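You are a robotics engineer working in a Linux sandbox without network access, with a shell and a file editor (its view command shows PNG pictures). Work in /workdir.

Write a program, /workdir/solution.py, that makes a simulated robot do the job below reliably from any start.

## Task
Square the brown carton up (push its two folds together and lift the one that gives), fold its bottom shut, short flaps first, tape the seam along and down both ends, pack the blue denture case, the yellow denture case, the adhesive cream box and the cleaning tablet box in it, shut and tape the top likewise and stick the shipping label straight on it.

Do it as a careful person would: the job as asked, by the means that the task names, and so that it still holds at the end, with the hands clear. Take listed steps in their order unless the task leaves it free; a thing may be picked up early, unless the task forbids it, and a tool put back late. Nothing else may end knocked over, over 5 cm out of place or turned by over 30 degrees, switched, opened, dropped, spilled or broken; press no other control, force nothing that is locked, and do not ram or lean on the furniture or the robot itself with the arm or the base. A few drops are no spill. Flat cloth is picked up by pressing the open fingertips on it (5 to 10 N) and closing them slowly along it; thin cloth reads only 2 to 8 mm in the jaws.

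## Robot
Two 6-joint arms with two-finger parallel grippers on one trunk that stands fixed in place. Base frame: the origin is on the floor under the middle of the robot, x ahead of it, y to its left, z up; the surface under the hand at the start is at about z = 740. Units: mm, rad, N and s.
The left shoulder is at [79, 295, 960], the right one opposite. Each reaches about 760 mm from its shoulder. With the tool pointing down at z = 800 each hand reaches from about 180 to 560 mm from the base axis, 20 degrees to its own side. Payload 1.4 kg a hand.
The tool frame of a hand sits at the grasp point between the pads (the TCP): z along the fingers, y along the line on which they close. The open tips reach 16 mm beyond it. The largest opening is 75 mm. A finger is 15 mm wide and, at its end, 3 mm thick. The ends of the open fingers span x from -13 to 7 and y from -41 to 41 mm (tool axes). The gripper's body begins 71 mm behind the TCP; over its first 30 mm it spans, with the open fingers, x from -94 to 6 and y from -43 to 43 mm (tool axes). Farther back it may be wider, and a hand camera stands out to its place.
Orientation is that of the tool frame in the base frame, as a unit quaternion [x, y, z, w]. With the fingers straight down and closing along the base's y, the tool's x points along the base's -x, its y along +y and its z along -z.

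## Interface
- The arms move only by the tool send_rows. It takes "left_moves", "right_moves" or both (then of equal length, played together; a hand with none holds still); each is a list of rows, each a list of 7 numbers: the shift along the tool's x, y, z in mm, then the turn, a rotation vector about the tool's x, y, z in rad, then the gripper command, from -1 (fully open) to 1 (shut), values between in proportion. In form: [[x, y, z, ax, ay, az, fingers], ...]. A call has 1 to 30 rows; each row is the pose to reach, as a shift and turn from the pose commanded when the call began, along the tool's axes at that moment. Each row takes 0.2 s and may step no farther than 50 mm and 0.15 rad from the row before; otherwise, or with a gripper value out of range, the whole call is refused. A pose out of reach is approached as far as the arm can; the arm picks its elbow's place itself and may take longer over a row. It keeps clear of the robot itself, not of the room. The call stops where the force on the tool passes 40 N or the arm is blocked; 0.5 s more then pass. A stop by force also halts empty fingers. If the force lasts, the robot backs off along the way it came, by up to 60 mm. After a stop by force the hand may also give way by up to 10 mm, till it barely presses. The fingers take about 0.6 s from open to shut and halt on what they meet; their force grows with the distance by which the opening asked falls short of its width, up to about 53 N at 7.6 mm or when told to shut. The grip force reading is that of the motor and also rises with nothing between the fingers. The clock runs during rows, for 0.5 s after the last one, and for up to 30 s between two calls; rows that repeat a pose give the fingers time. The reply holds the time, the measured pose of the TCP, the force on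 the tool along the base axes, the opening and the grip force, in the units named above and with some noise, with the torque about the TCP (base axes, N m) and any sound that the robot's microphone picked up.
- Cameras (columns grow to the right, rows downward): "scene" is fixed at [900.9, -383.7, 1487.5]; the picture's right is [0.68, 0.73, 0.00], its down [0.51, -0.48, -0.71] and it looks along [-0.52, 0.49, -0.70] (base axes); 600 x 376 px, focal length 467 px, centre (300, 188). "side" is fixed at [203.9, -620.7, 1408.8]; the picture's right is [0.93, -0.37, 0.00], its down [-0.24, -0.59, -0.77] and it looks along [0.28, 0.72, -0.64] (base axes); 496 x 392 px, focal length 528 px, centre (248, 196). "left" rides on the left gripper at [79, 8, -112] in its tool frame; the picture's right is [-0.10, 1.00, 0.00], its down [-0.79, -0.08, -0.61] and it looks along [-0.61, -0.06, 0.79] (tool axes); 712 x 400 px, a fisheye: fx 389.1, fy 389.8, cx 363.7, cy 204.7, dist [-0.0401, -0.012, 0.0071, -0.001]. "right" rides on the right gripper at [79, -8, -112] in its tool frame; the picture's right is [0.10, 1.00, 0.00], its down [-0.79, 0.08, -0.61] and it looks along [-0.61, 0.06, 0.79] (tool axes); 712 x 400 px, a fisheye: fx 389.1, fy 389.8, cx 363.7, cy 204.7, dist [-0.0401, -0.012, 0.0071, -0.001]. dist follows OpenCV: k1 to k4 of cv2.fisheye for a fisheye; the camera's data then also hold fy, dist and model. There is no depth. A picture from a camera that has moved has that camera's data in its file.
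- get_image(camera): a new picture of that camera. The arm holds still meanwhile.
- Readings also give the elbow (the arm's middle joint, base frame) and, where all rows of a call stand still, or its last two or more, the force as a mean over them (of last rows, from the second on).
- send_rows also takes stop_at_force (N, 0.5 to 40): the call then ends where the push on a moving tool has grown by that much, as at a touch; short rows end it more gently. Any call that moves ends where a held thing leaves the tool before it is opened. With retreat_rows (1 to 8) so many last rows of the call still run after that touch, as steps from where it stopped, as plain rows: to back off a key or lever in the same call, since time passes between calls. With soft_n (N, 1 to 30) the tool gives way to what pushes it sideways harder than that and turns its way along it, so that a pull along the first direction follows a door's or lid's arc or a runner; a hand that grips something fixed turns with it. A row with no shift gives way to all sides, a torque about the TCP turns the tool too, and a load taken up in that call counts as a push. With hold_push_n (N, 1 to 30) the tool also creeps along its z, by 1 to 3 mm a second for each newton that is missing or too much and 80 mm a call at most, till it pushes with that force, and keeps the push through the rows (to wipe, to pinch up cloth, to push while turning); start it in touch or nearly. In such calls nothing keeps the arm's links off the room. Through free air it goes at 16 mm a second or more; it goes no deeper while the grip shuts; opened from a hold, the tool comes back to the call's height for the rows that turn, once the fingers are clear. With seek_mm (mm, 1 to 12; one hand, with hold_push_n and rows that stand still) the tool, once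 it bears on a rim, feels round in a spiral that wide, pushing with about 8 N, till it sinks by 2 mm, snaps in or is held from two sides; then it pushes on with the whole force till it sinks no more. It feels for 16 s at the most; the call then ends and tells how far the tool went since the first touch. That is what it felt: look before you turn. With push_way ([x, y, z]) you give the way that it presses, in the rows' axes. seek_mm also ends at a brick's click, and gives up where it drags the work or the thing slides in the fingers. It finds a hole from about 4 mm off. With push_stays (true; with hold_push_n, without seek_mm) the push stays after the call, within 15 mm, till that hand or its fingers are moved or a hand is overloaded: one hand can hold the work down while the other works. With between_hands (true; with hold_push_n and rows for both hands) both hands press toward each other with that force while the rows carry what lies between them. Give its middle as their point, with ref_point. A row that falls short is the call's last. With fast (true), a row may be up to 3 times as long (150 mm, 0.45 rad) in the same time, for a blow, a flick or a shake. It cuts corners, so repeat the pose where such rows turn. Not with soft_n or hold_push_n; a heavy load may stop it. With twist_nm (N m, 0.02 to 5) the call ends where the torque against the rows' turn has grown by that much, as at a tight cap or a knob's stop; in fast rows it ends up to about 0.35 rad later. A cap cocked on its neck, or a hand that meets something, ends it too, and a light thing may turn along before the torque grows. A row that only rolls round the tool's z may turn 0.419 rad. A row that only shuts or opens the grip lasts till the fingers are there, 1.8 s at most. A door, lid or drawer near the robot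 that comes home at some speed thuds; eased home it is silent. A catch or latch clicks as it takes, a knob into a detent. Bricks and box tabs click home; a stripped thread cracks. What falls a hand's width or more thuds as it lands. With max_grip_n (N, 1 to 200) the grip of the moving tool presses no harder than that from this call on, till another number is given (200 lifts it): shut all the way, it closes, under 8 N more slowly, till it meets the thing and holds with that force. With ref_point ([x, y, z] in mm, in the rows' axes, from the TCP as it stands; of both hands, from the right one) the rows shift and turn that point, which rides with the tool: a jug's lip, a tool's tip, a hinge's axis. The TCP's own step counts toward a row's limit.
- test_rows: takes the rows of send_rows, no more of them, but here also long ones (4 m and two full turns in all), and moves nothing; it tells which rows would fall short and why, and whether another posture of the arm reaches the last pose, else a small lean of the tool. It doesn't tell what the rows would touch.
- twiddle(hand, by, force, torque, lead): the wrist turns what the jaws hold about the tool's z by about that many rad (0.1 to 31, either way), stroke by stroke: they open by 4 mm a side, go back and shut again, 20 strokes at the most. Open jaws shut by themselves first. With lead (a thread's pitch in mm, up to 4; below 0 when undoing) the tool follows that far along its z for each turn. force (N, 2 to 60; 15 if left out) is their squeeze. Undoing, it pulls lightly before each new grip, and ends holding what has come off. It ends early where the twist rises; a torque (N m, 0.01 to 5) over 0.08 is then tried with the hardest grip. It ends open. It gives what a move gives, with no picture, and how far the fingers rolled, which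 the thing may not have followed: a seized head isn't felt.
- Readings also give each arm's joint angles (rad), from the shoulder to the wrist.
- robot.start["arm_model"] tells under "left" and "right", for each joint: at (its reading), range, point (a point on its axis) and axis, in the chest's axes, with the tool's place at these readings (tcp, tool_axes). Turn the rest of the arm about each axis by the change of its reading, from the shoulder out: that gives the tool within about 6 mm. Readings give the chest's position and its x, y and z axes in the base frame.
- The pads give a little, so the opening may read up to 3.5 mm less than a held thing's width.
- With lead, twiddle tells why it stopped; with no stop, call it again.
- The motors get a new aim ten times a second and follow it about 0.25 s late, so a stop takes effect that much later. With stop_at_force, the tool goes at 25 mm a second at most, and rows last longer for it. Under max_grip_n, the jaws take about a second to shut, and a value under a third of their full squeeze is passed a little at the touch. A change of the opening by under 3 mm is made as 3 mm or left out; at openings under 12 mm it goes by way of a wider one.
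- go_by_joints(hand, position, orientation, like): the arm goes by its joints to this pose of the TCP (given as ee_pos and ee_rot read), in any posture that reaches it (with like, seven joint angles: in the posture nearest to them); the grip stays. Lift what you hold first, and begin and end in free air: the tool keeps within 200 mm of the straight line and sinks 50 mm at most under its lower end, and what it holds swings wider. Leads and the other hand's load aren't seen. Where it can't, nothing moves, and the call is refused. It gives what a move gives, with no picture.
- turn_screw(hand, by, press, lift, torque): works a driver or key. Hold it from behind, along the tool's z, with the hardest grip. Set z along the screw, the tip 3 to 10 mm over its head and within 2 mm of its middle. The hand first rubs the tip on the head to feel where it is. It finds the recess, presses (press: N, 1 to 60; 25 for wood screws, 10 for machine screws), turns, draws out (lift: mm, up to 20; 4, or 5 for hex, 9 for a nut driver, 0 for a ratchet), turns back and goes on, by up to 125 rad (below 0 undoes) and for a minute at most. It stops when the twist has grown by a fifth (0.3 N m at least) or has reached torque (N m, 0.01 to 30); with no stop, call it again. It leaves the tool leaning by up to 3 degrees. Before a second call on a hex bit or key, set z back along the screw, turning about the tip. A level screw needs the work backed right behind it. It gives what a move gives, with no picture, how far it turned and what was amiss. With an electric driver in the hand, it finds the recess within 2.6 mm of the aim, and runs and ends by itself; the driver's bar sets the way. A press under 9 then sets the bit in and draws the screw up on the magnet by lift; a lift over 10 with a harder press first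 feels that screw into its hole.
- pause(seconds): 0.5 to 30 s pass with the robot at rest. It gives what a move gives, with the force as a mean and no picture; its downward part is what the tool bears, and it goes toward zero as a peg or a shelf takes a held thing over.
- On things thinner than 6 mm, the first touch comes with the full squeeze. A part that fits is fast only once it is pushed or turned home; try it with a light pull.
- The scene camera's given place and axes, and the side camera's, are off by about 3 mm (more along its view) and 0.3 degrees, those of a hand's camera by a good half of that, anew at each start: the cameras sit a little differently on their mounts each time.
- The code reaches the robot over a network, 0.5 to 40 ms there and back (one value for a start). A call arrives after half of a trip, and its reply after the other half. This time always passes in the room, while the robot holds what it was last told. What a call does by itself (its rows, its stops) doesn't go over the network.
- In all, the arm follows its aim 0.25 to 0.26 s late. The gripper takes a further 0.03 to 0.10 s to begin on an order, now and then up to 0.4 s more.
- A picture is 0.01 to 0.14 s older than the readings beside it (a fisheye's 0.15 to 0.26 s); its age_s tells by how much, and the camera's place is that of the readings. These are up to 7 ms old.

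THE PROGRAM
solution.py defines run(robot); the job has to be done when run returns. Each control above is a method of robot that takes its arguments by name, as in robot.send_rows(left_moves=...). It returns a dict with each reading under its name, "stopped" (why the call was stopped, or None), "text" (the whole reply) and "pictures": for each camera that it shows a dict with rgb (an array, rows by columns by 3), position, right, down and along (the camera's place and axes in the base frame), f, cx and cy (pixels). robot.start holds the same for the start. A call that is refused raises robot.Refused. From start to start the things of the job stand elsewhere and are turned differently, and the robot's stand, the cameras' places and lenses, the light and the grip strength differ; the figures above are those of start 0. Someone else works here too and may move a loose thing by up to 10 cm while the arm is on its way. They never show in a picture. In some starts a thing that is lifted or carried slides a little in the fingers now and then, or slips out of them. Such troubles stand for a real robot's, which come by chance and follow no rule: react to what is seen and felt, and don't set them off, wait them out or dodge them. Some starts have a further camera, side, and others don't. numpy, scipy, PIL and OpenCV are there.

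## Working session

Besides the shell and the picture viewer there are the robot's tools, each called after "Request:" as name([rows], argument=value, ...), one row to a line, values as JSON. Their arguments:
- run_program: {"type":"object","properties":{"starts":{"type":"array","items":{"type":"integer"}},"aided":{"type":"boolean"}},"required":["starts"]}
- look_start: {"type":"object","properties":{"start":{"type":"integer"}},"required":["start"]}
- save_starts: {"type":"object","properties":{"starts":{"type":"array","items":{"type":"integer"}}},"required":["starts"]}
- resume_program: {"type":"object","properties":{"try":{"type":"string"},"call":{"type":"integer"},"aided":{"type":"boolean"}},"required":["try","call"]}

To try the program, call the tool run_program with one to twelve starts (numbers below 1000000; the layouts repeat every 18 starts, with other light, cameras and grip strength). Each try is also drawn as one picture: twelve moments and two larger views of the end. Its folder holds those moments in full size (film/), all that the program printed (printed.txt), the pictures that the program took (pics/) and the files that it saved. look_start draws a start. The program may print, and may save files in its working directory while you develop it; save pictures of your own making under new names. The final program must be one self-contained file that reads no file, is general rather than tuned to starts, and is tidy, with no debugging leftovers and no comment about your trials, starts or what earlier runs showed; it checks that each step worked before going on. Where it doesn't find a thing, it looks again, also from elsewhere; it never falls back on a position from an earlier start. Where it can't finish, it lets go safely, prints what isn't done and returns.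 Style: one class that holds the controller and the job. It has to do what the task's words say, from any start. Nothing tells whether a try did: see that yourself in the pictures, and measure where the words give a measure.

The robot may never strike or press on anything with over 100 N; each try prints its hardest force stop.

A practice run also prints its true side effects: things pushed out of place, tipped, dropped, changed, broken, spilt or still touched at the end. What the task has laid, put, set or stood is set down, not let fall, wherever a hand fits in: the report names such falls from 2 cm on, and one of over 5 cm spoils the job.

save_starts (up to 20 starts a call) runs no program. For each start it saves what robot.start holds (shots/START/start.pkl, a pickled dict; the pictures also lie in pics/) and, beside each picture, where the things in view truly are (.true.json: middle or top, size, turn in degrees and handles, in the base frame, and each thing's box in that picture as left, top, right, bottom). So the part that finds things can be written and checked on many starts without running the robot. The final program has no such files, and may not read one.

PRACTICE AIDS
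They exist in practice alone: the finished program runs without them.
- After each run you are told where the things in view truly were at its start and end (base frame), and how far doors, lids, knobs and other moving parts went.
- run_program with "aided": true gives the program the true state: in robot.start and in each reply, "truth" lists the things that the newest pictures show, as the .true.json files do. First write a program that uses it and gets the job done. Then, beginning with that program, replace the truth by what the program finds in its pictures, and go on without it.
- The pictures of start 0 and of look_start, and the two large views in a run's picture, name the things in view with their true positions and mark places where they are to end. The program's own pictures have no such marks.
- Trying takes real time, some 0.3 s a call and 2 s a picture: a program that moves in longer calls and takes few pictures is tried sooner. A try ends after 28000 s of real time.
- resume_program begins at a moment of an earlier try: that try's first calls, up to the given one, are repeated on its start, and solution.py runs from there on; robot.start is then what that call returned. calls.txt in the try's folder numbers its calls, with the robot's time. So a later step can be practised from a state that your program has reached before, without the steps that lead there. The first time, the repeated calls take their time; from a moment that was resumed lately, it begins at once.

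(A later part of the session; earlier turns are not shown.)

```bash
cd /workdir && cat f/20_arm.py
```

```text
class Packer:
    """The controller of both arms, and the job."""

    def __init__(self, robot):
        self.robot, self.now = robot, robot.start
        self.home = {hand: self.angles(hand) for hand in HANDS}
        self.error = {hand: arm_error(hand, self.home[hand]) for hand in HANDS}
        self.sent = {hand: self.reading(hand) for hand in HANDS}
        self.goal = {hand: self.pose(hand) for hand in HANDS}
        self.opening = {hand: min(self.now[hand + "_opening"], 75) for hand in HANDS}
        self.bias = {hand: np.zeros(6) for hand in HANDS}
        self.drag = {hand: np.zeros(6) for hand in HANDS}
        self.push = {hand: (np.zeros(3), TIP) for hand in HANDS}
        self.rub = {hand: np.zeros(3) for hand in HANDS}
        self.held, self.seat, self.carried, self.weight = {}, {}, {}, {}
        self.mount = {hand: within(inverse(chain(hand, self.home[hand])[0]), camera_pose(self.now["pictures"][hand])) for hand in HANDS}
        self.offset = {camera: np.zeros(3) for camera in self.now["pictures"] if camera not in HANDS}
        self.grey, self.at, self.things, self.load, self.heard = {}, {}, {}, {}, ""
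        self.upper, self.lower, self.shear, self.maybe = np.zeros(4), np.zeros(4), -88, []
        self.bench, self.gun_home = level(420, 110, 0), None
        for hand in HANDS:
            self.hold(hand, None)

    # The arms

    def call(self, name, **arguments):
        self.now = {**self.now, **getattr(self.robot, name)(**arguments)}
        self.heard += "".join(line for line in self.now["text"].splitlines() if line.startswith("heard"))
        self.noted(name, arguments)  #DEV

    def reading(self, hand):
        return vec(*self.now[hand + "_ee_pos"]), Rotation.from_quat(self.now[hand + "_ee_rot"]).as_matrix()

    def angles(self, hand):
        return deg(np.delete(self.now[hand + "_joint angles"], 2))

    def lag(self, hand):
        return solve(hand, self.sent[hand])[0] - self.angles(hand)

    def link_angles(self, hand):
        """The motors' angles, less what the gears give under the load."""
        lag = self.lag(hand)
        return self.angles(hand) - 0.04 * lag - vec(0.12, 0, 0, 0, 0, 0) * np.tanh(10 * lag)

    def pose(self, hand):
        return true_pose(hand, self.link_angles(hand), self.error[hand])

    def point(self, hand, spot=TIP):
        return within(self.pose(hand), (spot, EYE))[0]

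    def behind(self, hand):
        return size(self.pose(hand)[0] - self.goal[hand][0])

    def torque(self, hand, q, load):
        return apply(jacobian(hand, q, load[1])[..., :3], load[0])

    def resume(self, hand):
        """Makes the pose where the hand stands its command again."""
        place, axes = self.sent[hand] = self.reading(hand)
        try:
            self.call("go_by_joints", hand=hand, position=place.tolist(), orientation=Rotation.from_matrix(axes).as_quat().tolist())
        except self.robot.Refused:
            pass
        self.goal[hand], self.bias[hand] = self.pose(hand), np.zeros(6)

    def send(self, paths, **options):
        """Plays the paths' rows, each led by as much as friction and loads hold the arm back."""
        commands = {}
        for hand, path in paths.items():
            q = motor_angles(hand, joined(self.goal[hand], path), self.error[hand])[0]
            drags = []
            for change in np.diff(q, axis=0):
                self.drag[hand] = np.clip(self.drag[hand] + change / 0.2, -1, 1)
                drags.append(self.drag[hand])
            before = solve(hand, self.sent[hand])[0]
            loads = self.weight[hand], (self.push[hand][0] + self.rub[hand], self.push[hand][1])
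            torque = sum(self.torque(hand, q, load) for load in loads)
            lead = self.bias[hand] + (torque + 0.75 * friction(q, torque) * (drags[:1] + drags)) / STIFFNESS
            lead += times(np.linspace(1, 0, len(q)) ** 2, before - q[0] - lead[0])
            commands[hand], self.goal[hand] = np.clip(q + lead, JOINT_LOW + 0.3, JOINT_HIGH - 0.3), row(path, -1)
        poses = [chain(hand, q)[0] for hand, q in commands.items()]
        strides = np.max([np.maximum(size(np.diff(p, axis=0)) / 45, size(spun(back(R[:-1]) @ R[1:])) / 8) for p, R in poses], 0)
        marks = np.concatenate([k + np.arange(1, n + 1) / n for k, n in enumerate(strides.astype(int) + 1)])
        for part in np.array_split(marks, -(-len(marks) // 30)):
            moves = {}
            for hand, q in commands.items():
                path = chain(hand, vec(*(np.interp(part, np.arange(len(q)), joint) for joint in q.T)))[0]
                place, axes = within(inverse(self.sent[hand]), path)
                moves[hand + "_moves"] = np.c_[place, rad(spun(axes)), np.full(len(part), 1 - self.opening[hand] / 37.5)].tolist()
                self.sent[hand] = row(path, -1)
            self.call("send_rows", **moves, **options)
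            if self.now["stopped"] or "out of reach" in self.now["text"]:
                let_go = "left the tool" in self.now["text"]
                for hand in paths:
                    self.resume(hand)
                reached = sum(size(rows(path)[0] - self.goal[hand][0]) for hand, path in paths.items()).argmin()
                return let_go and self.send({hand: row(path, slice(reached, None)) for hand, path in paths.items()}, **options)
        return True

    def spaced(self, paths, step):
        """The paths from the hands' goals on, with equal numbers of rows at most one step apart."""
        count = max(len(rows(path)[0]) for path in paths.values())
        ways = {hand: joined(self.goal[hand], row(path, np.minimum(np.arange(count), len(rows(path)[0]) - 1))) for hand, path in paths.items()}
        legs = {hand: (np.diff(p, axis=0), spun(R[1:] @ back(R[:-1]))) for hand, (p, R) in ways.items()}
        steps = np.max([np.maximum(size(shift) / step, size(swing) / min(step / 2.5, 7)) for shift, swing in legs.values()], 0).astype(int) + 1
        leg, share = np.repeat(np.arange(count), steps), np.concatenate([np.arange(1, n + 1) / n for n in steps])
        return {hand: (p[leg] + times(share, legs[hand][0][leg]), spin(times(share, legs[hand][1][leg])) @ R[leg]) for hand, (p, R) in ways.items()}

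    def move(self, step=15, **paths):
        return self.send(self.spaced(paths, step))

    def correct(self, hand):
        """Leads the arm on by what it still lacks of its goal; while it pushes, only by a force across the push."""
        q, (force, spot) = self.link_angles(hand), self.push[hand]
        lack = motor_angles(hand, self.goal[hand], self.error[hand])[0] - q
        if force.any():
            motion, plane = jacobian(hand, q, spot)[:, :3], np.linalg.svd(force[None])[2][1:]
            motion = motion @ plane.T
            rub = plane @ self.rub[hand] + 0.7 * np.linalg.solve(motion.T @ (motion / STIFFNESS[:, None]), lack @ motion)
            self.rub[hand] = rub @ plane / max(1, size(rub) / 12)
        else:
            torque = STIFFNESS * (self.bias[hand] + 0.8 * lack)
            self.bias[hand] = torque / max(1, *np.abs(torque / MOST_TORQUE)) / STIFFNESS

    def settle(self, *hands, rounds=2):
        for _ in range(rounds):
            for hand in hands:
                self.correct(hand)
            self.send({hand: self.goal[hand] for hand in hands})

    def follow(self, step=8, **paths):
        """Goes along the paths row by row, and corrects the arms after each. It ends where one is held back."""
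        paths = self.spaced(paths, step)
        for k in range(len(next(iter(paths.values()))[0])):
            if not self.send({hand: row(path, k) for hand, path in paths.items()}) or max(map(self.behind, paths)) > 25:
                say("BLOCKED", self.calls, *map(self.behind, paths))  #DEV
                if getattr(self, "strict", 0) and "truth" in self.now and type(self.robot).__name__ != "Fake": self.show("", "lr"); self.peek(); raise SystemError("blocked")  #DEV
                return False
            for hand in paths:
                self.correct(hand)
        return True

    def press(self, hand, force, spot=TIP):
        self.push[hand], self.rub[hand] = (np.array(force, float), spot), self.rub[hand] * np.any(force)

    def relax(self, *hands):
        for hand in hands:
            self.push[hand], self.rub[hand], self.bias[hand] = (np.zeros(3), TIP), np.zeros(3), np.zeros(6)

    def jaws(self, hand, opening, **options):
        self.opening[hand] = opening
        self.send({hand: row(self.goal[hand], [0] * 5)}, **options)
        return self.now[hand + "_opening"]

    def hold(self, hand, name, seat=(np.zeros(3), EYE)):
        """Notes what the hand carries, and how that sits in it."""
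        self.held[hand], self.seat[hand], self.things[name] = name, seat, []
        self.carried[hand] = np.c_[spheres_at(seat, BULKS[name])]
        self.weight[hand] = GUN_WEIGHT * (name == "gun") * EZ, within(seat, (18 * EX, EYE))[0]

    def grips(self, hand):
        return self.now[hand + "_opening"] > 12

    def holding(self, hand, path):
        """The tool's path that takes what it carries along that path."""
        return within(path, inverse(self.seat[hand]))

    def lay(self, hand, pose):
        """Sets what the hand carries down on the table."""
        name, grip = self.held[hand], self.holding(hand, pose)
        self.travel(hand, shifted(grip, 50 * EZ))
        self.follow(12, **{hand: shifted(grip, times(vec(42, 4), EZ))})
        self.hold(hand, None)
        self.relax(hand)
        self.move(5, **{hand: grip})
        self.jaws(hand, min(self.now[hand + "_opening"] + 34, 75), max_grip_n=200)
        self.move(**{hand: withdrawn(grip, 70)})
        self.put(name, pose)

    # Keeping clear

    def spheres(self, hand, path, opening=0):
        """Spheres that cover the arm along a path, the fingertips first, and its margin to the limits."""
        path = rows(path)
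        q, margin = motor_angles(hand, path, self.error[hand])
        finger = FINGER + (0, opening / 2, 0, 0)
        tool = np.vstack([np.stack([finger, finger * (1, -1, 1, 1)], 1).reshape(-1, 4), PALM, self.carried[hand]])
        _, axes, (shoulder, elbow, fourth, wrist) = chain(hand, q + self.error[hand][:6])
        forearm = -230 * (axes @ turn(EY, -q[..., 3]))[..., 2]
        arm = [(wrist - 62 * axes[..., 0], 42), ((wrist + fourth) / 2 - 45 * axes[..., 0], 30), (elbow, 48), (0.4 * shoulder + 0.6 * elbow, 38)]
        arm += [(fourth + share * forearm, 43) for share in np.linspace(0, 1, 5)]
        links = np.stack([centre for centre, _ in arm], -2) + self.error[hand][6:9]
        centres = np.concatenate([path[0][..., None, :] + tool[:, :3] @ back(path[1]), links], -2)
        return centres, np.r_[tool[:, 3], [radius for _, radius in arm]], margin

    def standing(self, hand):
        return self.spheres(hand, self.goal[hand], self.opening[hand])

    def room(self, *without):
        return TRUNK + [box for name, boxes in self.things.items() if name not in without for box in boxes]

    def put(self, name, pose):
        self.at[name], self.things[name] = pose, [within(pose, box) for box in HULLS[name]]

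    def put_carton(self, pose, upper=None):
        """Notes where the carton is, and how the flaps at the end that its z points to stand."""
        self.upper = self.upper if upper is None else vec(*upper)
        below = 48 + 70 * cos(self.lower.min())
        bulk = vec(0, 0, 24 - below / 2), EYE, vec(97 + 70 * abs(sin(self.shear)), 3 + 70 * cos(self.shear), 24 + below / 2)
        self.at["carton"], self.things["carton"] = pose, [within(pose, bulk), *panels(pose, self.shear, self.upper)[1::3]]

    def gaps(self, spheres, boxes, arms=(), table=TABLE):
        """For each pose, the least distance from the limits, the table, the boxes and other arms."""
        return least(2.5 * spheres[2] - 5, (spheres[0][..., 2] - spheres[1]).min(-1) - table,
                     *(box_gap(spheres, box).min(-1) for box in boxes), *(sphere_gap(spheres, arm) - 6 for arm in arms))

    def slant_gaps(self, spheres, *boxes):
        """The same for boxes that the fingertips touch: near the tips, a small distance counts for more."""
        share = np.clip(size(spheres[0] - spheres[0][..., :4, :].mean(-2, keepdims=True)) / 150, 0.05, 1)
        return least(*((box_gap(spheres, box) / share)[..., TIP_SPHERES:].min(-1) for box in boxes))

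    def plan_pair(self, arm, *bounds):
        """For each hand, the parameters at which arm gives it the best score, with its spheres clear of the other's."""
        ways, others = {}, []
        for hand in HANDS * 2:
            def score(*way):
                spheres, own = arm(hand, *way)
                return own + least(30, *(sphere_gap(spheres, other).min(-1) for other in others)) - 30

            ways[hand], best = search(score, *bounds, crowd=64)
            others = [arm(hand, *ways[hand][:, None, None])[0]]
            say("pair", hand, ways[hand], best)  #DEV
        return ways

    def travel(self, hand, pose, opening=None, tries=2):
        """Goes through free air, along a curve of the joints that keeps clear of everything."""
        opening = self.opening[hand] if opening is None else opening
        boxes, other = self.room(), [self.standing(OTHER[hand])]
        first, last = motor_angles(hand, joined(self.goal[hand], pose), self.error[hand])[0]

        def curve(bulge, count=int(15 + abs(last - first).max() / (6 if self.held[hand] == "gun" else 15))):
            t, bulge = np.linspace(0, 1, count)[:, None], vec(*bulge)
            q = first + (last - first) * t + 3 * t * (1 - t) * ((1 - t) * bulge[..., :6] + t * bulge[..., 6:])
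            return true_pose(hand, np.clip(q, JOINT_LOW, JOINT_HIGH), self.error[hand])

        def score(*bulge):
            path = curve(bulge)
            gaps = self.gaps(self.spheres(hand, path, max(opening, self.opening[hand])), boxes, other)
            run = np.cumsum(size(np.diff(path[0], axis=-2, prepend=path[0][..., :1, :])), -1)
            wanted = least(35, gaps[..., :1] + run / 4, gaps[..., -1:] + (run[..., -1:] - run) / 4)
            return ((gaps - wanted) * 50 / (wanted.clip(5) + 15)).min(-1) - np.abs(vec(*bulge)).sum((-1, -2)) / 25 - run[..., -1] / 100

        bulge, best = np.zeros(12), score(*np.zeros((12, 1, 1)))[0]
        for reach in (20, 45, 80):
            if best < -9 - reach / 10:
                bulge, best = max((bulge, best), search(score, *[(-reach, reach)] * 12, crowd=48, rounds=10), key=lambda found: found[1])
        G = self.gaps(self.spheres(hand, curve(bulge, 61), opening), boxes, other); say("travel", hand, round(best), vec(G[0], G.min(), G[-1]).round()) if best < -30 or G[-1] < -3 or G.min() < min(G[0], G[-1], 15) - 3 else 0  #DEV
        if best < -100 or self.gaps(self.spheres(hand, pose, opening), boxes, other) < -25:
            raise RuntimeError(f"the {hand} arm finds no way")
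        self.relax(hand)
        self.opening[hand] = opening
        path = curve(bulge, 201)
        pace = (self.gaps(self.spheres(hand, path, opening), boxes, other)[1:] / 35).clip(0.35, 1)
        spent = np.cumsum(np.maximum(size(np.diff(path[0], axis=0)) / 28, size(spun(path[1][1:] @ back(path[1][:-1]))) / 6) / pace + 0.015)
        marks = np.searchsorted(spent, np.linspace(0, spent[-1], int(spent[-1]) + 1)[1:]) + 1
        if not self.send({hand: row(path, marks)}) and apart(self.goal[hand], pose) > 30:
            if tries == 1:
                raise RuntimeError(f"the {hand} arm is stopped on its way")
            self.travel(hand, pose, tries=tries - 1)

    def travel_both(self, poses, opening):
        first = max(HANDS, key=lambda hand: sphere_gap(self.spheres(hand, poses[hand], opening), self.standing(OTHER[hand])).min())
        self.make_way(first, poses[first])
        for hand in first, OTHER[first]:
            self.travel(hand, poses[hand], opening)

    def make_way(self, hand, path, *avoid):
        """Takes the other hand aside if it is near this one's path, the way there, or those spheres."""
        ends = motor_angles(hand, joined(self.goal[hand], row(path, 0)), self.error[hand])[0]
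        avoid = *avoid, self.spheres(hand, joined(true_pose(hand, np.linspace(*ends, 5)[2:4], self.error[hand]), path), 45)
        if min(sphere_gap(all_of(spheres), self.standing(OTHER[hand])).min() for spheres in avoid) < 45:
            self.watch(OTHER[hand], self.at["carton"][0], *avoid, far=450)
```

```bash
cd /workdir && cat f/30_look.py f/35_find.py
```

```text
    # Seeing

    def lens(self, hand, q, error):
        return within(true_pose(hand, q, error), (self.mount[hand][0] + error[11:14], spin(error[14:]) @ self.mount[hand][1]))

    def view(self, camera):
        """The camera's latest picture at its true pose, with the arms marked as hiding what is behind them."""
        view = view_of(camera, self.now["pictures"][camera])
        if camera in HANDS:
            view["angles"] = solve(camera, within(view["pose"], inverse(self.mount[camera])))[0] + self.link_angles(camera) - self.angles(camera)
            view["pose"] = self.lens(camera, view["angles"], self.error[camera])
            finger = FINGER_RIM + (0, self.now[camera + "_opening"] / 2, 0)
            for rim in finger, finger * (1, -1, 1), PALM_RIM:
                cover_hull(view, self.point(camera, rim))
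            view["clear nearby"] = view["clear"].copy()
        else:
            view["pose"] = shifted(view["pose"], self.offset[camera])
        for hand in HANDS:
            centres, radii, _ = self.spheres(hand, self.pose(hand), self.now[hand + "_opening"])
            own = 2 * len(FINGER) + len(PALM)
            shown = slice(own, own + len(self.carried[hand])) if hand == camera else slice(None)
            cover_spheres(view, centres[0, shown], radii[shown] + 7)
        self.keep(view)  #DEV
        return view

    def look(self, *cameras):
        self.call("pause", seconds=0.5)
        TRUTH.clear()  #DEV
        views = []
        for camera in cameras or (*HANDS, *self.offset):
            self.call("get_image", camera=camera)
            views.append(self.view(camera))
        return views

    def balance(self, views):
        """Finds each camera's grey from how it shows the flat carton."""
        points = within(self.bench, (vec(*np.mgrid[-170:130:8, -220:220:8], 10).reshape(-1, 3), EYE))[0]
        for camera in {view["camera"] for view in views}:
            rgb = np.vstack([colour(view, to_pixels(view, points)) for view in views if view["camera"] == camera] + [np.tile(70 * CARD, (9, 1))])
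            red, green, blue = rgb.T
            self.grey[camera] = np.median(rgb[(red > blue + 30) & (red > 1.25 * blue) & (red < 2.1 * blue) & (red < 1.35 * green)], 0) / CARD

    def hiding(self, name):
        """The boxes that may hide the thing, with what is in and on the carton."""
        return self.room(name) + [grown(within(within(self.at["carton"], pose), HULLS[other][-1]), 4) for other, pose in self.load.items()]

    def sight(self, view, points, hiding):
        """The colours at those points, and whether they are in plain view."""
        pixels, rays, grey = to_pixels(view, points), points - view["pose"][0], self.grey[view["camera"]]
        plain = np.all([sample(view["clear"], pixels) > 0.99] + [entry(view["pose"][0], rays, box) > 1 for box in hiding], 0)
        return np.minimum(colour(view, pixels) / grey, 250 / grey.max()), plain

    def find(self, name, model, views):
        """The place and turn at which the thing's colour best fills its outline and no more, as seen from above."""
        boxes, room = model(0, 0, np.arange(0, 360, 10)), self.hiding(name)
        top = max(np.max(box[0][..., 2] + apply(abs(box[1]), box[2])[..., 2]) for box in boxes)
        grid = within(self.bench, (vec(*np.mgrid[-270:401:5, -470:471:5], top - TABLE - 3), EYE))[0]
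        votes, count = -0.3, 0.6
        for view in views:
            rgb, plain = self.sight(view, grid.reshape(-1, 3), room)
            votes, count = votes + plain * likeness(rgb, name), count + plain
        chart, near = np.float32(votes / count).reshape(grid.shape[:2]), vec(*np.mgrid[-210:211:5, -210:211:5], 0)
        outlines = np.float32(meeting(1e5 * EZ, near.reshape(-1, 3) - 1e5 * EZ, boxes)).reshape(-1, *near.shape[:2])
        rings = [cv2.dilate(outline, None, iterations=3) - outline for outline in outlines]
        filled = np.array([cv2.filter2D(chart, -1, outline / outline.sum() - 0.6 * ring / ring.sum()) for outline, ring in zip(outlines, rings)])
        k, i, j = np.argwhere(filled == filled[:, 20:-20, 20:-20].max())[0]
        return *grid[i, j, :2], wrap(10 * k + heading(self.bench[1][:, 0]))

    def fit(self, name, model, guess, spans, views, hiding=None):
        """The model's parameters at which its boxes best cover the thing's colour, and how well they do."""
        guess, spans, chance = vec(*guess), vec(*spans), np.random.default_rng(0)
        best, hiding = guess, self.hiding(name) if hiding is None else hiding

        def samples(reach, blur=4, count=2400):
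            boxes = model(*(best + reach * spans * chance.uniform(-1, 1, (count // len(model(*best)), len(best)))).T)
            shares = chance.uniform(-2, 2, (len(boxes), count // len(boxes), 3)).clip(-1, 1)
            points = np.vstack([box[0] + apply(box[1], share * box[2]) for box, share in zip(boxes, shares)])
            points += chance.normal(0, blur, points.shape)
            for view in views:
                rgb, plain = self.sight(view, points, hiding)
                if plain.sum() > 9:
                    eye, worth = view["pose"][0], 1 if view["camera"] in HANDS else 0.5
                    yield eye, points[plain] - eye, worth * likeness(rgb[plain], name)

        for reach in 1, 1, 0.5, 0.25, 0.12, 0.06:
            seen = list(samples(reach))
            for step in reach * np.diag(spans)[spans > 0]:
                tried = best + np.linspace(-1, 1, 9)[:, None] * step
                boxes = model(*tried.T)
                best = tried[np.argmax(sum(meeting(eye, rays, boxes) @ like for eye, rays, like in seen) - 8 * size((tried - guess) / (spans + 1e-9)) ** 2)]
        boxes = [shifted(box, 2 * CORNERS) for box in model(*best)]
        seen = [(meeting(eye, rays, boxes).mean(0), like) for eye, rays, like in samples(0, 9)]
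        inside, outside = (sum(like[hit == side].sum() for hit, like in seen) / (30 + sum(abs(like[hit == side]).sum() for hit, like in seen)) for side in (1, 0))
        return best, (inside - outside) / 2

    def find_bench(self, views, near, span):
        """Finds the bench by its edges, and with it what stands round it."""
        def score(x, y, yaw):
            total = 0
            for view, (rim, across) in itertools.product(views, BENCH_RIMS):
                pixels = [to_pixels(view, within(level(x, y, yaw), (rim + side * width * across, EYE))[0]) for side in (-1, 1)]
                step = np.subtract(*(np.log(colour(view, side) + 10) for side in pixels))
                plain = least(*(sample(view["clear"], side) for side in pixels))
                total = total + size(times(plain, np.clip(5 * step - 4 * step.mean(-1, keepdims=True), -0.3, 0.3)).mean(-2))
            return total

        for width, reach in (20, span), (7, (20, 20, 4)):
            near = search(score, *zip(np.subtract(near, reach), np.add(near, reach)))[0]
        self.bench = level(*near)
        self.things.update({name: [within(self.bench, box)] for name, box in FURNITURE.items()})
        self.balance(views)
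        return near

    def watch(self, hand, target, *avoid, far=400):
        """Brings a free hand to its own side, clear of those spheres, with its camera on the target."""
        room, others = self.room(), [self.standing(OTHER[hand]), *map(all_of, avoid)]

        def score(away, *lean):
            pose = aimed(target, away, leaning(*lean))
            off = size(within(pose, (LENS, EYE))[0] - target - far * vec(-0.35, 0.5 * SIDE[hand], 0.8))
            return (least(self.gaps(self.spheres(hand, pose, 75), room, others), 45) - off / 8 - abs(lean[2]) / 10)[:, 0]

        (away, *lean), best = search(score, (far - 60, far + 200), (-30, 70), (-60, 60), (-120, 120), crowd=48)
        say("watch", hand, vec(away, *lean), best) if best < 15 else 0  #DEV
        self.travel(hand, aimed(target, away, leaning(*lean)), 75)

    def survey(self, hand):
        """Pictures of the table from postures that differ as much as they can."""
        u, v, far, *lean = np.random.default_rng(0).uniform((-40, -200, 270, -50, -70, -180), (160, 240, 420, 80, 70, 180), (5000, 6)).T
        poses = aimed(within(self.bench, (vec(u, v, 0), EYE))[0], far, leaning(*lean), 28)
        free = np.flatnonzero(self.gaps(self.spheres(hand, poses), self.room(), [self.standing(OTHER[hand])]) > 35)
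        q, chosen, views = motor_angles(hand, poses, self.error[hand])[0], [free[0]], []
        while len(chosen) < 14:
            chosen.append(free[size((q[free, None] - q[chosen]) * (2, 2, 2, 1.5, 1.5, 1)).min(1).argmax()])
        while chosen:
            nearest = chosen.pop(abs(q[chosen] - self.angles(hand)).max(1).argmin())
            self.travel(hand, row(poses, nearest), 0)
            views += self.look(hand)
        return views

    def calibrate(self, views):
        """Finds the arms' errors, and the wrist's play in each view, at which the rays to the same spots meet best."""
        pairs, q = matches(views), np.reshape([view["angles"] for view in views], (2, -1, 6))

        def lenses(shares):
            poses = []
            for hand, angles, share in zip(HANDS, q.copy(), shares.reshape(2, -1)):
                self.error[hand] = arm_error(hand, self.home[hand], share[:len(USUAL_ERROR)])
                angles[:, 3:] += 0.12 * share[len(USUAL_ERROR):].reshape(-1, 3)
                poses.append(self.lens(hand, angles, self.error[hand]))
            return joined(*poses)

        steps = np.eye(2 * len(USUAL_ERROR) + 3 * len(views))
        shares = np.zeros(len(steps))
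        for blur in 25, 12, 6, 3, 1.5, 0.8, 0.8:
            miss, likely = crossing(*lenses(shares), pairs)
            weight = likely / (blur + miss ** 2 / blur)
            slopes = np.array([crossing(*lenses(shares + step / 1000), pairs)[0] - miss for step in steps]) * 1000 * weight
            shares -= np.linalg.solve(slopes @ slopes.T + steps, slopes @ (miss * weight) + shares)
        for view, *pose in zip(views, *lenses(shares)):
            view["pose"] = pose
        say("pairs", len(pairs), (likely & (abs(miss) < 1.5)).sum(), "%.2f" % np.median(abs(miss[likely & (abs(miss) < 3)])))  #DEV

    def get_bearings(self):
        """Looks the table over, learns from the pictures how the arms are off, and finds everything."""
        views = [self.view(camera) for camera in (*HANDS, "scene")]
        self.balance(views)
        x, y, yaw = self.find("carton", flat_panels, views)
        flat = self.fit("carton", flat_panels, (x, y, wrap(yaw, 180)), (25, 25, 8), views)[0]
        bench = self.find_bench(views, flat + (24, 14, -5), (35, 40, 20))
        self.things["clutter"], views = [within(self.bench, (vec(100, 0, 0), EYE, vec(260, 420, 80)))], []
        for hand in HANDS:
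            self.watch(OTHER[hand], self.on_top(0, -230 * SIDE[hand]))
            views += self.survey(hand)
        self.calibrate(views)
        self.goal = {hand: self.pose(hand) for hand in HANDS}
        self.watch("right", self.on_top(0, -230))
        del self.things["clutter"]
        fixed = self.look(*self.offset)
        self.balance(views + fixed)
        flat = self.fit("carton", flat_panels, flat, (35, 35, 8), views)[0]
        for view in fixed:
            seen, quality = self.fit("carton", flat_panels, flat, (20, 20, 0), [view])
            self.offset[view["camera"]] = (flat - seen) * (quality > SEEN and size(flat - seen) < 25)
            say("offset", view["camera"], flat - seen, "%.2f" % quality)  #DEV
        self.find_bench(views[::2], bench, (35, 40, 12))
        TRUTH.update(EVER)  #DEV
        for name in ("label", "gun", *GOODS):
            self.spot(name, views)
        self.put_carton(lying(level(*flat), 2))
        self.judge("carton", 1)  #DEV

    def on_top(self, u, v):
        return self.bench[0] + self.bench[1] @ vec(u, v, 0)

    def on_bench(self, spheres):
        """How far the spheres stay behind the table's near edge."""
        return ((spheres[0] - self.bench[0]) @ self.bench[1][:, 0]).min((-1, -2)) - BENCH_EDGE

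    def best_fit(self, name, model, guesses, spans, views):
        """The first good fit near one of the guesses or, failing that, wherever the thing shows best."""
        anywhere = ((*self.find(name, lambda *place: model(*place, *guess[3:]), views), *guess[3:]) for guess in guesses)
        fits = []
        for guess in itertools.chain(guesses, anywhere):
            fits.append(self.fit(name, model, guess, spans, views))
            if fits[-1][1] > WELL_SEEN and len(fits) >= len(guesses):
                break
        return max(fits, key=lambda found: found[1])

    def spot(self, name, views):
        """Notes where a loose thing lies; tells whether it is seen."""
        def pose(x, y, yaw):
            return level(x, y, yaw, TABLE + SHAPES[name][1])

        known = placing(self.at.get(name, self.bench))
        (x, y, yaw), quality = self.best_fit(name, lambda *place: shape(name, pose(*place)), [known], (15, 15, 60 if name in GOODS else 20), views)
        if quality > GLIMPSED or name not in self.at:
            self.put(name, pose(x, y, known[2] + wrap(yaw - known[2], 360 if name == "gun" else 180)))
        self.judge(name, quality)  #DEV
        return quality > GLIMPSED

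    def spot_carton(self, views):
        """Notes how the carton stands or lies, as expected or as it may, with its shear and its upper flaps; tells whether it is seen."""
        states = [(self.at["carton"], self.shear), *self.maybe]
        stances = np.array([pose[1] for pose, _ in states])
        ends = vec(*(49 + 70 * cos(flaps.min()) for flaps in (self.lower, self.upper))).clip(51)

        def pose(x, y, yaw, state, shear):
            axes = stances[np.int32(state)]
            half = vec(98.5, 3.5 + 70 * cos(shear), ends[np.int32(axes[..., 2, 2] < 0)])
            return vec(x, y, TABLE + (abs(axes[..., 2, :]) * half).sum(-1)), turn(EZ, wrap(yaw, 180)) @ axes

        def model(*state):
            return panels(pose(*state[:5]), state[4], state[5:], self.lower)

        guesses = [(*place[:2], 0, state, shear, *self.upper) for state, ((place, _), shear) in enumerate(states)]
        found, quality = self.best_fit("carton", model, guesses, (25, 25, 12, 0, 20, *[25 * (stances[0, 2, 2] > 0.9)] * 4), views)
        if quality > SEEN:
            self.shear, self.maybe = found[4] if found[4] > -82 else -88, []
            self.put_carton(pose(*found[:4], self.shear), found[5:])
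        self.judge("carton", quality)  #DEV
        return quality > SEEN

    def seek(self, name):
        """Looks for the thing with the free hands, where it is expected and then over the whole table."""
        free = [hand for hand in HANDS if not self.push[hand][0].any() and not self.held[hand]]
        for target, far in (self.at[name][0], 400), *((self.on_top(60, v), 500) for v in (0, -200, 200)):
            for hand in sorted(free, key=lambda hand: SIDE[hand] * (self.goal[hand][0] - target)[1]):
                self.watch(hand, target, far=far)
            views = self.look()
            if self.spot_carton(views) if name == "carton" else self.spot(name, views):
                return views
        raise RuntimeError(f"the {name} isn't found")

    def approach(self, name, plan):
        """Brings a hand to the start of a plan for a loose thing, anew if that has moved. Gives the plan with its path set by a last look."""
        for _ in range(5):
            before, (hand, opening, path, *rest) = self.at[name], plan()
            self.make_way(hand, path)
            self.travel(hand, row(path, 0), opening)
            if not self.spot(name, self.look(hand)):
                self.seek(name)
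            if apart(before, self.at[name]) < 16:
                if apart(self.goal[hand], row(path, 0)) > 5:
                    self.travel(hand, row(path, 0), opening)
                return hand, within(self.at[name], within(inverse(before), path)), *rest
        raise RuntimeError(f"the {name} doesn't stay in its place")

    def insist(self, attempt, done, trouble, tries=3):
        """Makes the attempt and looks at the carton, until it is done."""
        while not done():
            if not tries:
                raise RuntimeError(trouble)
            self.stage(trouble)  #DEV
            attempt()
            self.seek("carton")
            tries -= 1

    def check_grip(self, *hands):
        if min(self.now[hand + "_opening"] for hand in hands) < 1.2:
            raise RuntimeError("a flap isn't in the jaws")
```

```bash
cd /workdir && cat f/40_square.py f/50_close.py
```

```text
    # Squaring

    def plan_squaring(self, flat):
        """Where the fingertips take the two folds, how the hands lean, to where the carton is slid while flat, and how far when half open."""
        room, first = self.room("carton"), 90 + self.shear
        usual = np.clip((flat[0] - self.on_top(0, -104)) @ flat[1][:, 1], 60 * (first == 2), 100)

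        def score(along, ahead, yaw, slide, *leans):
            place, gaps = within(flat, level(ahead, 0, yaw, 0)), []
            for hand, lean in zip(HANDS, (leans[:2], leans[2:])):
                path = joined(at_fold(flat, hand, along, lean, first, out=12), at_fold(place, hand, along, lean, vec(first, 60, 138), slide * vec(0, 1, 1)))
                gaps.append(self.gaps(self.spheres(hand, path, FOLD_JAWS[hand]), room, table=TABLE - 30).min(-1))
            tube = outline(within(place, (vec(0, 70 - slide * vec(0, 1), 74), EYE)), vec(118, 97, 74))
            return least(*gaps, 12) + least(clearance(tube, TRUNK[:1]), 8) + least(clearance(outline(shifted(place, 20 * EZ), vec(118, 165, 0), 9), room), 0) / 2 \
                - (abs(vec(along, ahead, yaw, slide, *leans) - (0, 0, 0, usual, 10, -30, 20, 20)) @ (0.12, 0.25, 0.5, 0.15, 0.2, 0.6, 0.2, 0.6))[:, 0]

        (along, ahead, yaw, slide, *leans), best = search(score, (-38, 38), (0, 60), (-20, 20), (0, 110), (3, 35), (-34, -22), (3, 40), (14, 24), rounds=14)
        say("squaring", vec(along, ahead, yaw, slide, *leans), best)  #DEV
        return along, within(flat, level(ahead, 0, yaw, 0)), slide, dict(zip(HANDS, (leans[:2], leans[2:])))

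    def square(self, higher):
        """Pushes the folds together, lifts the right one, and takes it well past square, as the card springs back."""
        def lie():
            return *self.at["carton"][0][:2], heading(-self.at["carton"][1][:, 2]), 90 + self.shear

        for _ in range(3):
            flat = flat_under(*lie())
            along, place, slide, leans = self.plan_squaring(flat)
            self.travel_both({hand: at_fold(flat, hand, along, leans[hand], lie()[3], out=25, up=50) for hand in HANDS}, 0)
            views = self.look()
            if self.spot_carton(views) and apart(flat, flat_under(*lie())) < 20:
                break
        flats = {hand: flat_under(*self.fit("carton", flat_panels, lie(), (12, 12, 0, 0), [view])[0]) for hand, view in zip(HANDS, views)}
        first, raised = 90 + self.shear, {}
        say("own", *((flats[hand][0] - flat[0])[:2] for hand in HANDS))  #DEV

        def hands(*state, up=0, only=HANDS, **out):
            return {hand: at_fold(flats[hand], hand, along, leans[hand], *state, up=up + raised.get(hand, 0), **out) for hand in only}

        def squeeze(angle, force):
            self.press("left", place[1] @ vec(0, -0.95 * force, -1), FOLD_SPOT["left"])
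            self.press("right", place[1] @ vec(0, force, -force * np.tan(rad(angle / 3))), FOLD_SPOT["right"])
            sent = self.move(10, **hands(angle))
            gap = size(np.subtract(*(self.point(hand, FOLD_SPOT[hand]) for hand in HANDS)))
            self.show("%d %d N gap %.1f" % (angle, force, gap), "lr", place)  #DEV
            return gap if sent else 0

        touching = {hand: tool_at(within(flats[hand], (vec(along, 180 * SIDE[hand], 0), EYE))[0], pose[1], vec(7, 3 * SIDE[hand], 16))
                    for hand, pose in hands(only=HANDS[:1 + (first == 2)]).items()}
        self.follow(25, **{hand: shifted(pose, times(vec(25, 18), EZ)) for hand, pose in touching.items()})
        self.move(4, **touching)
        for hand in touching:
            self.press(hand, -4 * EZ)
        self.move(**touching)
        raised.update({hand: np.clip(self.pose(hand)[0][2] - pose[0][2], -6, 6) + higher[hand] for hand, pose in touching.items()})
        say("raised", *raised.values(), *(self.pose(hand)[0] - touching[hand][0] for hand in touching))  #DEV
        raised.setdefault("right", -5)
        self.relax("right")
        self.move(right=joined(shifted(self.goal["right"], 20 * EZ), hands(first, out=25, up=12)["right"]))
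        self.opening["right"] = FOLD_JAWS["right"]
        self.press("left", -EZ)
        self.follow(6, **hands(first, out=vec(12, 8, 4, 0, -3)))
        squeeze(first, min(8, 1 / sin(first)))
        flats.update(left=place, right=place)
        opened = first + 5
        if first < 20:
            width = squeeze(first, 10)
            for opened, force in (14, 10), (18, 15), (21, 17), (24, 20), (27, 23), (28, 26), (28, 29):
                if squeeze(opened, force) < width - 0.5 - force / 4:
                    break
                self.correct("right")
        self.rub["right"] = np.zeros(3)
        for angle, force in (25, 15), (32, 11.5), (40, 8.5), (50, 6), (60, 3.5):
            if angle > opened + 5 and not 255 < squeeze(angle, force) < 335 - angle / 2.5:
                self.relax(*HANDS)
                self.move(**hands(angle, out=vec(10, 30), up=vec(10, 50)))
                self.maybe = [(lying(place, rest), rest - 90) for rest in (20, 60)]
                return
        self.relax("left")
        raised["left"] += 10
        raised["right"] -= 5 * (first == 2)
        self.press("right", 2 * place[1][:, 1], FOLD_SPOT["right"])
        self.follow(20, **hands(max(first, 60), vec(0, 0, slide), out=vec(4, 0, 0)))
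        self.show("slid", "lr", place)  #DEV
        self.follow(25, **hands(vec(75, 90, 100), slide))
        self.show("upright", "lr", place)  #DEV
        self.press("right", place[1] @ vec(0, 2, -6), FOLD_SPOT["right"])
        self.settle("right", rounds=1)
        self.move(**hands(100, slide, out=vec(20, 70), up=vec(50, 200), only=["left"]))
        self.press("right", place[1] @ vec(0, 2, -4), FOLD_SPOT["right"])
        self.move(10, **hands(vec(110, 120, 130, 138), slide, up=3, only=["right"]))
        self.call("pause", seconds=12)
        self.show("over", "r", place)  #DEV
        self.relax("right")
        self.move(10, **hands(vec(135, 120, 105, 90, 85), slide, up=vec(10, 10, 10, 10, 60), only=["right"]))
        place = within(place, (-slide * EY, EYE))
        self.shear, self.maybe = 0, [(lying(place, rest), rest - 90) for rest in (10, 50)]
        self.put_carton(lying(place, 90))

    def square_up(self):
        heights = itertools.cycle(({"left": 0, "right": 0}, {"left": 0, "right": -2}, {"left": 1.5, "right": 1.5}))
        self.insist(lambda: self.square(next(heights)), lambda: self.shear > -9, "the carton doesn't come square", 5)

    def plan_hoisting(self):
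        """The hand, and its path, that takes the lying carton by its uppermost bottom flap and stands it on its other end."""
        carton, room, plans = self.at["carton"], self.room("carton"), []
        tilt, drawn, lift = np.array([(0, 0, 0), (15, 0, 0), (30, 0.1, 6), (44, 0.55, 15), (57, 1, 15), (68, 1, 6), (79, 1, 3), (90, 1, 1)]).T
        edge = vec(0, -73.5, -118)

        def paths(side, bend, slant, along, last, ahead):
            pivot = within(carton, (edge + times(drawn * (191.5 - ahead), EZ), EYE))[0] + times(lift, EZ)
            tube = tool_at(pivot, carton[1] @ turn(EX, -tilt), edge)
            grips = flap_grip(tube, 90, tilt - np.clip(tilt + 0.65 * bend - 4, bend, last), slant, along, 48, side)
            entering = flap_grip(carton, 90, self.upper[1], slant, along, 45)[0], grips[1][..., :1, :, :]
            return tube, joined(withdrawn(entering, vec(60, 0)), grips, withdrawn(row(grips, [-1]), 70))

        for hand, side in itertools.product(HANDS, (-1, 1)):
            def score(bend, slant, along, last, ahead):
                tube, path = paths(side, bend, slant, along, last, ahead)
                entering, sides = self.spheres(hand, row(path, [0, 1]), 75), [flap(carton, facing, 0) for facing in (0, 180)]
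                return least(self.gaps(self.spheres(hand, path, 20), room).min(-1), clearance(entering, room + sides) + 8, 30,
                             clearance(outline(row(tube, slice(2, None)), vec(97, 72, 118)), room) + 18, self.on_bench(outline(row(tube, [-1]), vec(97, 72, 118), 2)) + 15) \
                    - (bend / 3 + abs(slant) / 10 + abs(along) / 6 + abs(last - 86 - 0.65 * bend) / 4 + abs(ahead) / 15)[:, 0]

            way, best = search(score, (15, 52), (-55, 55), (-40, 40), (85, 115), (-40, 60), crowd=48)
            plans.append((best, hand, *paths(side, *way)))
            say("hoist", hand, side, way, best) if best > -20 else 0  #DEV
        return max(plans, key=lambda plan: plan[0])[1:]

    def hoist(self):
        self.square_up()
        hand, tube, path = self.plan_hoisting()
        self.make_way(hand, path, outline(tube, vec(97, 72, 118)))
        self.travel(hand, row(path, 0), 75)
        self.follow(20, **{hand: row(path, 1)})
        self.show("in", hand[0])  #DEV
        self.opening[hand] = 0
        self.move(6, **{hand: row(path, [2, 2, 2])})
        self.check_grip(hand)
        for k in range(3, 10):
            self.show("hoist", hand[0])  #DEV
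            self.move(12, **{hand: row(path, k)})
            self.correct(hand)
        self.show("hoist", hand[0])  #DEV
        self.relax(hand)
        self.jaws(hand, 36)
        self.move(**{hand: row(path, -1)})
        self.maybe = [(self.at["carton"], self.shear)]
        self.put_carton(within(row(tube, -1), (np.zeros(3), turn(EZ, 180))), np.zeros(4))

    def stand_up(self):
        self.insist(self.hoist, lambda: self.at["carton"][1][2, 2] > 0.9, "the carton doesn't stand on its end")

    # Folding

    def carton_room(self, x, y, yaw):
        """How much room the standing carton has on its way to that place."""
        *pose, half = body(self.at["carton"], 118)
        way, room = between(pose, level(x, y, yaw, pose[0][2]), vec(0.3, 0.65, 1)), self.room("carton")
        return least(clearance(outline(way, half, 9), room), self.on_bench(outline(row(way, [-1]), half, 2)) + 30,
                     clearance((np.array([[box[0] for box in room]]), 15), [(*way, half)]))

    def set_carton(self, target):
        """One hand takes the standing carton by a long flap and sets it there."""
        share, lift, out = np.array([(0, 0, 110), (0, 0, 52), (0, 4, 52), (0.33, 4, 52), (0.67, 4, 52), (1, 4, 52), (1, 0, 52), (1, 0, 115)]).T
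        way, room, plans = shifted(between(self.at["carton"], target, share), times(lift, EZ)), self.room("carton"), []
        for hand, facing, side in itertools.product(HANDS, FACINGS[1::2], (-1, 1)):
            def gripping(slant, along):
                return flap_grip(way, facing, self.upper[facing // 90], slant, along, out, side)

            def score(slant, along):
                spheres = self.spheres(hand, gripping(slant, along), 45)
                return least(self.gaps(spheres, room).min(-1), clearance(spheres, map(flap, [way] * 2, FACINGS[::2], self.upper[::2])) + 10, 25) \
                    - (abs(slant) / 8 + abs(along) / 4)[:, 0]

            grip, best = search(score, (-60, 60), (-50, 50), crowd=24, rounds=4)
            plans.append((best, hand, gripping(*grip)))
        best, hand, path = max(plans, key=lambda plan: plan[0])
        say("set", placing(target), hand, best)  #DEV
        self.make_way(hand, path, outline(way, vec(97, 72, 118)))
        self.travel(hand, row(path, 0), 45)
        self.follow(20, **{hand: row(path, 1)})
        self.jaws(hand, 0)
        self.check_grip(hand)
        self.show("gripped", hand[0])  #DEV
        self.move(10, **{hand: row(path, slice(2, 7))})
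        self.settle(hand)
        self.show("set", hand[0])  #DEV
        self.jaws(hand, 30)
        self.move(**{hand: row(path, -1)})
        self.put_carton(target)

    def bring_carton(self, target):
        self.insist(lambda: self.set_carton(target), lambda: apart(self.at["carton"], target) < 25, "the carton doesn't get to its place")

    def spread_long_flaps(self):
        """Bends both long flaps outward, so that they are out of the short ones' way."""
        carton, first = self.at["carton"], dict(zip(HANDS, self.upper[1::2]))
        room = self.room("carton") + self.things["carton"][1::2]

        def gripping(hand, slant, along, side):
            return flap_grip(carton, 90 * SIDE[hand], vec(first[hand], first[hand], -42, SPREAD, SPREAD), slant, along, vec(105, 52, 52, 52, 110), side)

        def arm(hand, *way):
            spheres = self.spheres(hand, gripping(hand, *way), 36)
            return spheres, least(self.gaps(spheres, room), 20).min(-1) - np.abs(vec(*way)).sum((-1, -2)) / 40

        ways = self.plan_pair(arm, (-50, 50), (-50, 50), (-1, 1))

        def hands(k):
            return {hand: row(gripping(hand, *way), k) for hand, way in ways.items()}

        self.travel_both(hands(0), 45)
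        self.settle(*HANDS, rounds=1)
        self.move(8, **hands(1))
        self.opening.update(left=0, right=0)
        self.move(**hands([1] * 4))
        self.check_grip(*HANDS)
        self.move(**hands(2))
        self.show("spread", "lr", carton)  #DEV
        self.relax(*HANDS)
        self.move(**hands(3))
        self.opening.update(left=30, right=30)
        self.move(**hands([3, 3, 3, 3, 4]))
        self.put_carton(carton, (self.upper[0], SPREAD, self.upper[2], SPREAD))

    def open_wide(self):
        self.insist(self.spread_long_flaps, lambda: self.upper[1::2].max() < -6, "the long flaps don't stay out")

    def fold_short_flaps(self):
        """A hand to each flap, so that their pushes cancel. They go well past level, as the card springs back."""
        self.bring_carton(self.taping_place())
        self.open_wide()
        carton, room, facing = self.at["carton"], self.room("carton") + self.things["carton"][2::2], {"left": 0, "right": 180}
        folding, out = np.r_[-20, -32, np.linspace(-20, 121, 13)], np.r_[92, 62, np.linspace(53, 47, 13)]

        def pushing(hand, x, y, roll, dx, dy):
            share = np.linspace(0, 1, 15)
            return tool_at(on_flap(carton, facing[hand], folding, 0, out), leaning(x + share * dx + (out - 60).clip(0) / 3, y + share * dy, roll))

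        def arm(hand, *way):
            spheres = self.spheres(hand, pushing(hand, *way))
            gaps = least(self.gaps(spheres, room), self.slant_gaps(spheres, *(flap(carton, end, folding.clip(-5)) for end in (0, 180))), 18)
            return spheres, gaps.min(-1) - (np.hypot(*way[:2]) / 5 + np.hypot(*way[3:]) / 30)[:, 0]

        ways = self.plan_pair(arm, (-40, 60), (-60, 60), (-180, 180), (-30, 30), (-30, 30))

        def hands(k):
            return {hand: row(pushing(hand, *way), k) for hand, way in ways.items()}

        self.travel_both(hands(0), 0)
        self.follow(25, **hands([0, 1]))
        for k, angle in enumerate(folding[2:], 2):
            for hand in HANDS:
                self.press(hand, -np.clip(angle / 3, 0, 4.5) * flap(carton, facing[hand], angle)[1][:, 0])
            if not self.follow(20, **hands(k)):
                break
        self.call("pause", seconds=8)
        self.show("short %d" % folding[k], "lr", carton)  #DEV
        self.relax(*HANDS)
        self.move(20, **hands([*range(k, min(k, 5), -1), 0]))
        self.put_carton(carton, np.where((1, 0, 1, 0), 0.6 * max(angle, 0), self.upper))

    def fold_long_flaps(self, target):
        """The right hand sets the carton to the target by its right flap and rolls that over the short flaps, which the left keeps down.
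        Then the left hand folds the other flap."""
        carton, room, (_, last, _, spread) = self.at["carton"], self.room("carton"), self.upper
        rolled, folding = np.linspace(spread, 60, 4), np.linspace(last - 20, 97, 12)
        yielding = np.interp(folding, (-5, 15, 35), (60, 52, 43))

        def spanning(sideways, lean, across):
            return within(target, tool_at(vec(0, across, np.full(4, 42)), turn(EX, sideways) @ turn(EY, lean) @ frame(-EZ, EX)))

        def pushing(along, x, y, roll, dx, dy):
            share = np.linspace(0, 1, 12)
            return tool_at(on_flap(target, 90, folding, along, 54), leaning(x + share * dx, y + share * dy, roll))

        def first(slant, where, *span):
            free = joined(flap_grip(carton, -90, spread, slant, where, vec(100, 52)), flap_grip(target, -90, 44, slant, where, vec(52, 115)))
            right, left = self.spheres("right", flap_grip(target, -90, rolled, slant, where), 4), self.spheres("left", spanning(*span), 75)
            return least(self.gaps(self.spheres("right", free, 45), room).min(-1), self.gaps(right, room, [left]).min(-1), 20,
                         box_gap(right, body(target)).min((-1, -2)) + 12, self.gaps(left, room).min(-1),
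                         self.gaps(left, [flap(target, 90, last), flap(target, -90, rolled)]).min(-1) + 5) \
                - (abs(where / 20) + abs(span[1] / 3) + abs(span[2] / 20))[:, 0]

        def second(*way):
            left, right = self.spheres("left", pushing(*way)), self.spheres("right", rolling(yielding), 4)
            gaps = least(self.gaps(left, room, [right]), self.slant_gaps(left, flap(target, 90, folding.clip(last - 5))), 18)
            return gaps.min(-1) - (abs(way[0]) / 10 + np.hypot(*way[1:3]) / 6 + np.hypot(*way[4:]) / 30)[:, 0]

        def rolling(angle, out=52, place=target):
            return flap_grip(place, -90, angle, slant, where, out)

        (slant, where, *span), best = search(first, (20, 75), (-75, -20), (-45, 10), (-4, 4), (0, 40))
        say("long", vec(slant, where, *span), best)  #DEV
        way, best = search(second, (-70, 0), (-40, 60), (-60, 60), (-180, 180), (-30, 30), (-30, 30))
        say("second", way, best)  #DEV
        holding, path = row(spanning(*span), 0), pushing(*way)
        self.make_way("right", joined(rolling(spread, 100, carton), rolling(spread)))
        self.travel("right", rolling(spread, 100, carton), 45)
        self.follow(20, right=rolling(spread, 52, carton))
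        self.jaws("right", 0)
        self.check_grip("right")
        self.show("gripped", "r", carton)  #DEV
        self.move(10, right=joined(shifted(self.goal["right"], 3 * EZ), shifted(rolling(spread), 3 * EZ), rolling(spread)))
        self.settle("right")
        self.show("set", "r", target)  #DEV
        self.put_carton(target)
        if spread < 15:
            self.travel("left", withdrawn(holding, 125), 75)
            self.follow(25, left=withdrawn(holding, 25))
            self.follow(10, left=holding)
            self.settle("left", rounds=1)
            self.show("shorts", "l", target)  #DEV
            self.follow(16, left=holding, right=rolling(rolled[1:]))
            self.show("roll", "lr", target)  #DEV
            self.relax("left")
            self.move(left=withdrawn(holding, 125))
        self.put_carton(target, (80, last, 80, 60))
        self.travel("left", shifted(row(path, 0), 20 * target[1][:, 1]), 0)
        self.settle("left", rounds=1)
        self.show("outside", "lr", target)  #DEV
        for k, angle in enumerate(folding):
            force = np.clip((angle - last) / 2, 0, 6) * flap(target, 90, angle)[1][:, 0]
            self.press("left", -force)
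            self.press("right", force * (1, 1, 0))
            self.move(20, left=row(path, k), right=rolling(yielding[k]))
            self.correct("left")
            self.show("push %d" % angle, "lr", target)  #DEV
        self.relax("right")
        self.jaws("right", 25)
        self.move(right=rolling(vec(40, 25), 115))
        self.show("both", "lr", target)  #DEV
        self.relax("left")
        self.move(left=joined(row(path, [10, 8, 6]), shifted(row(path, 6), 70 * EZ)))
        self.put_carton(target, (80, 52, 80, 32))

    def hold_shut(self):
        """The right hand comes down on the rims of both long flaps."""
        carton = self.at["carton"]
        path = across_seam(carton, 15, vec(11, -4, -32, -20, 0), vec(100, 72, 60, 34, 0), vec(60, 60, 56, 44, 38))
        self.make_way("right", path)
        self.travel("right", row(path, 0), 14)
        for k in range(1, 5):
            self.follow(12, right=row(path, k))
            self.show("down", "r", carton)  #DEV
        self.relax("right")
        self.press("right", -11 * EZ, HEEL)
        self.settle("right")
        self.put_carton(carton, np.full(4, 90))
        self.show("hold", "r", carton)  #DEV

    def lift_off(self, along):
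        """The right hand leaves the seam."""
        self.relax("right")
        self.move(right=across_seam(self.at["carton"], along, vec(7, 7, 7, 100), vec(3, 3, 28, 55)))

    def fold_flaps(self):
        if self.upper[3] < 15:
            self.insist(self.fold_short_flaps, lambda: self.upper[::2].min() > 50, "the short flaps don't stay folded")
        self.stage("long flaps")  #DEV
        self.fold_long_flaps(self.taping_place())

    def shut_end(self):
        """Folds the flaps in, the short ones first, and has the right hand hold them all down."""
        self.insist(self.fold_flaps, lambda: self.upper[1::2].min() > 15, "the long flaps don't stay folded")
        self.stage("hold")  #DEV
        self.hold_shut()
        self.seek("carton")
        if self.upper.min() < 70:
            raise RuntimeError("the long flaps don't shut")
```

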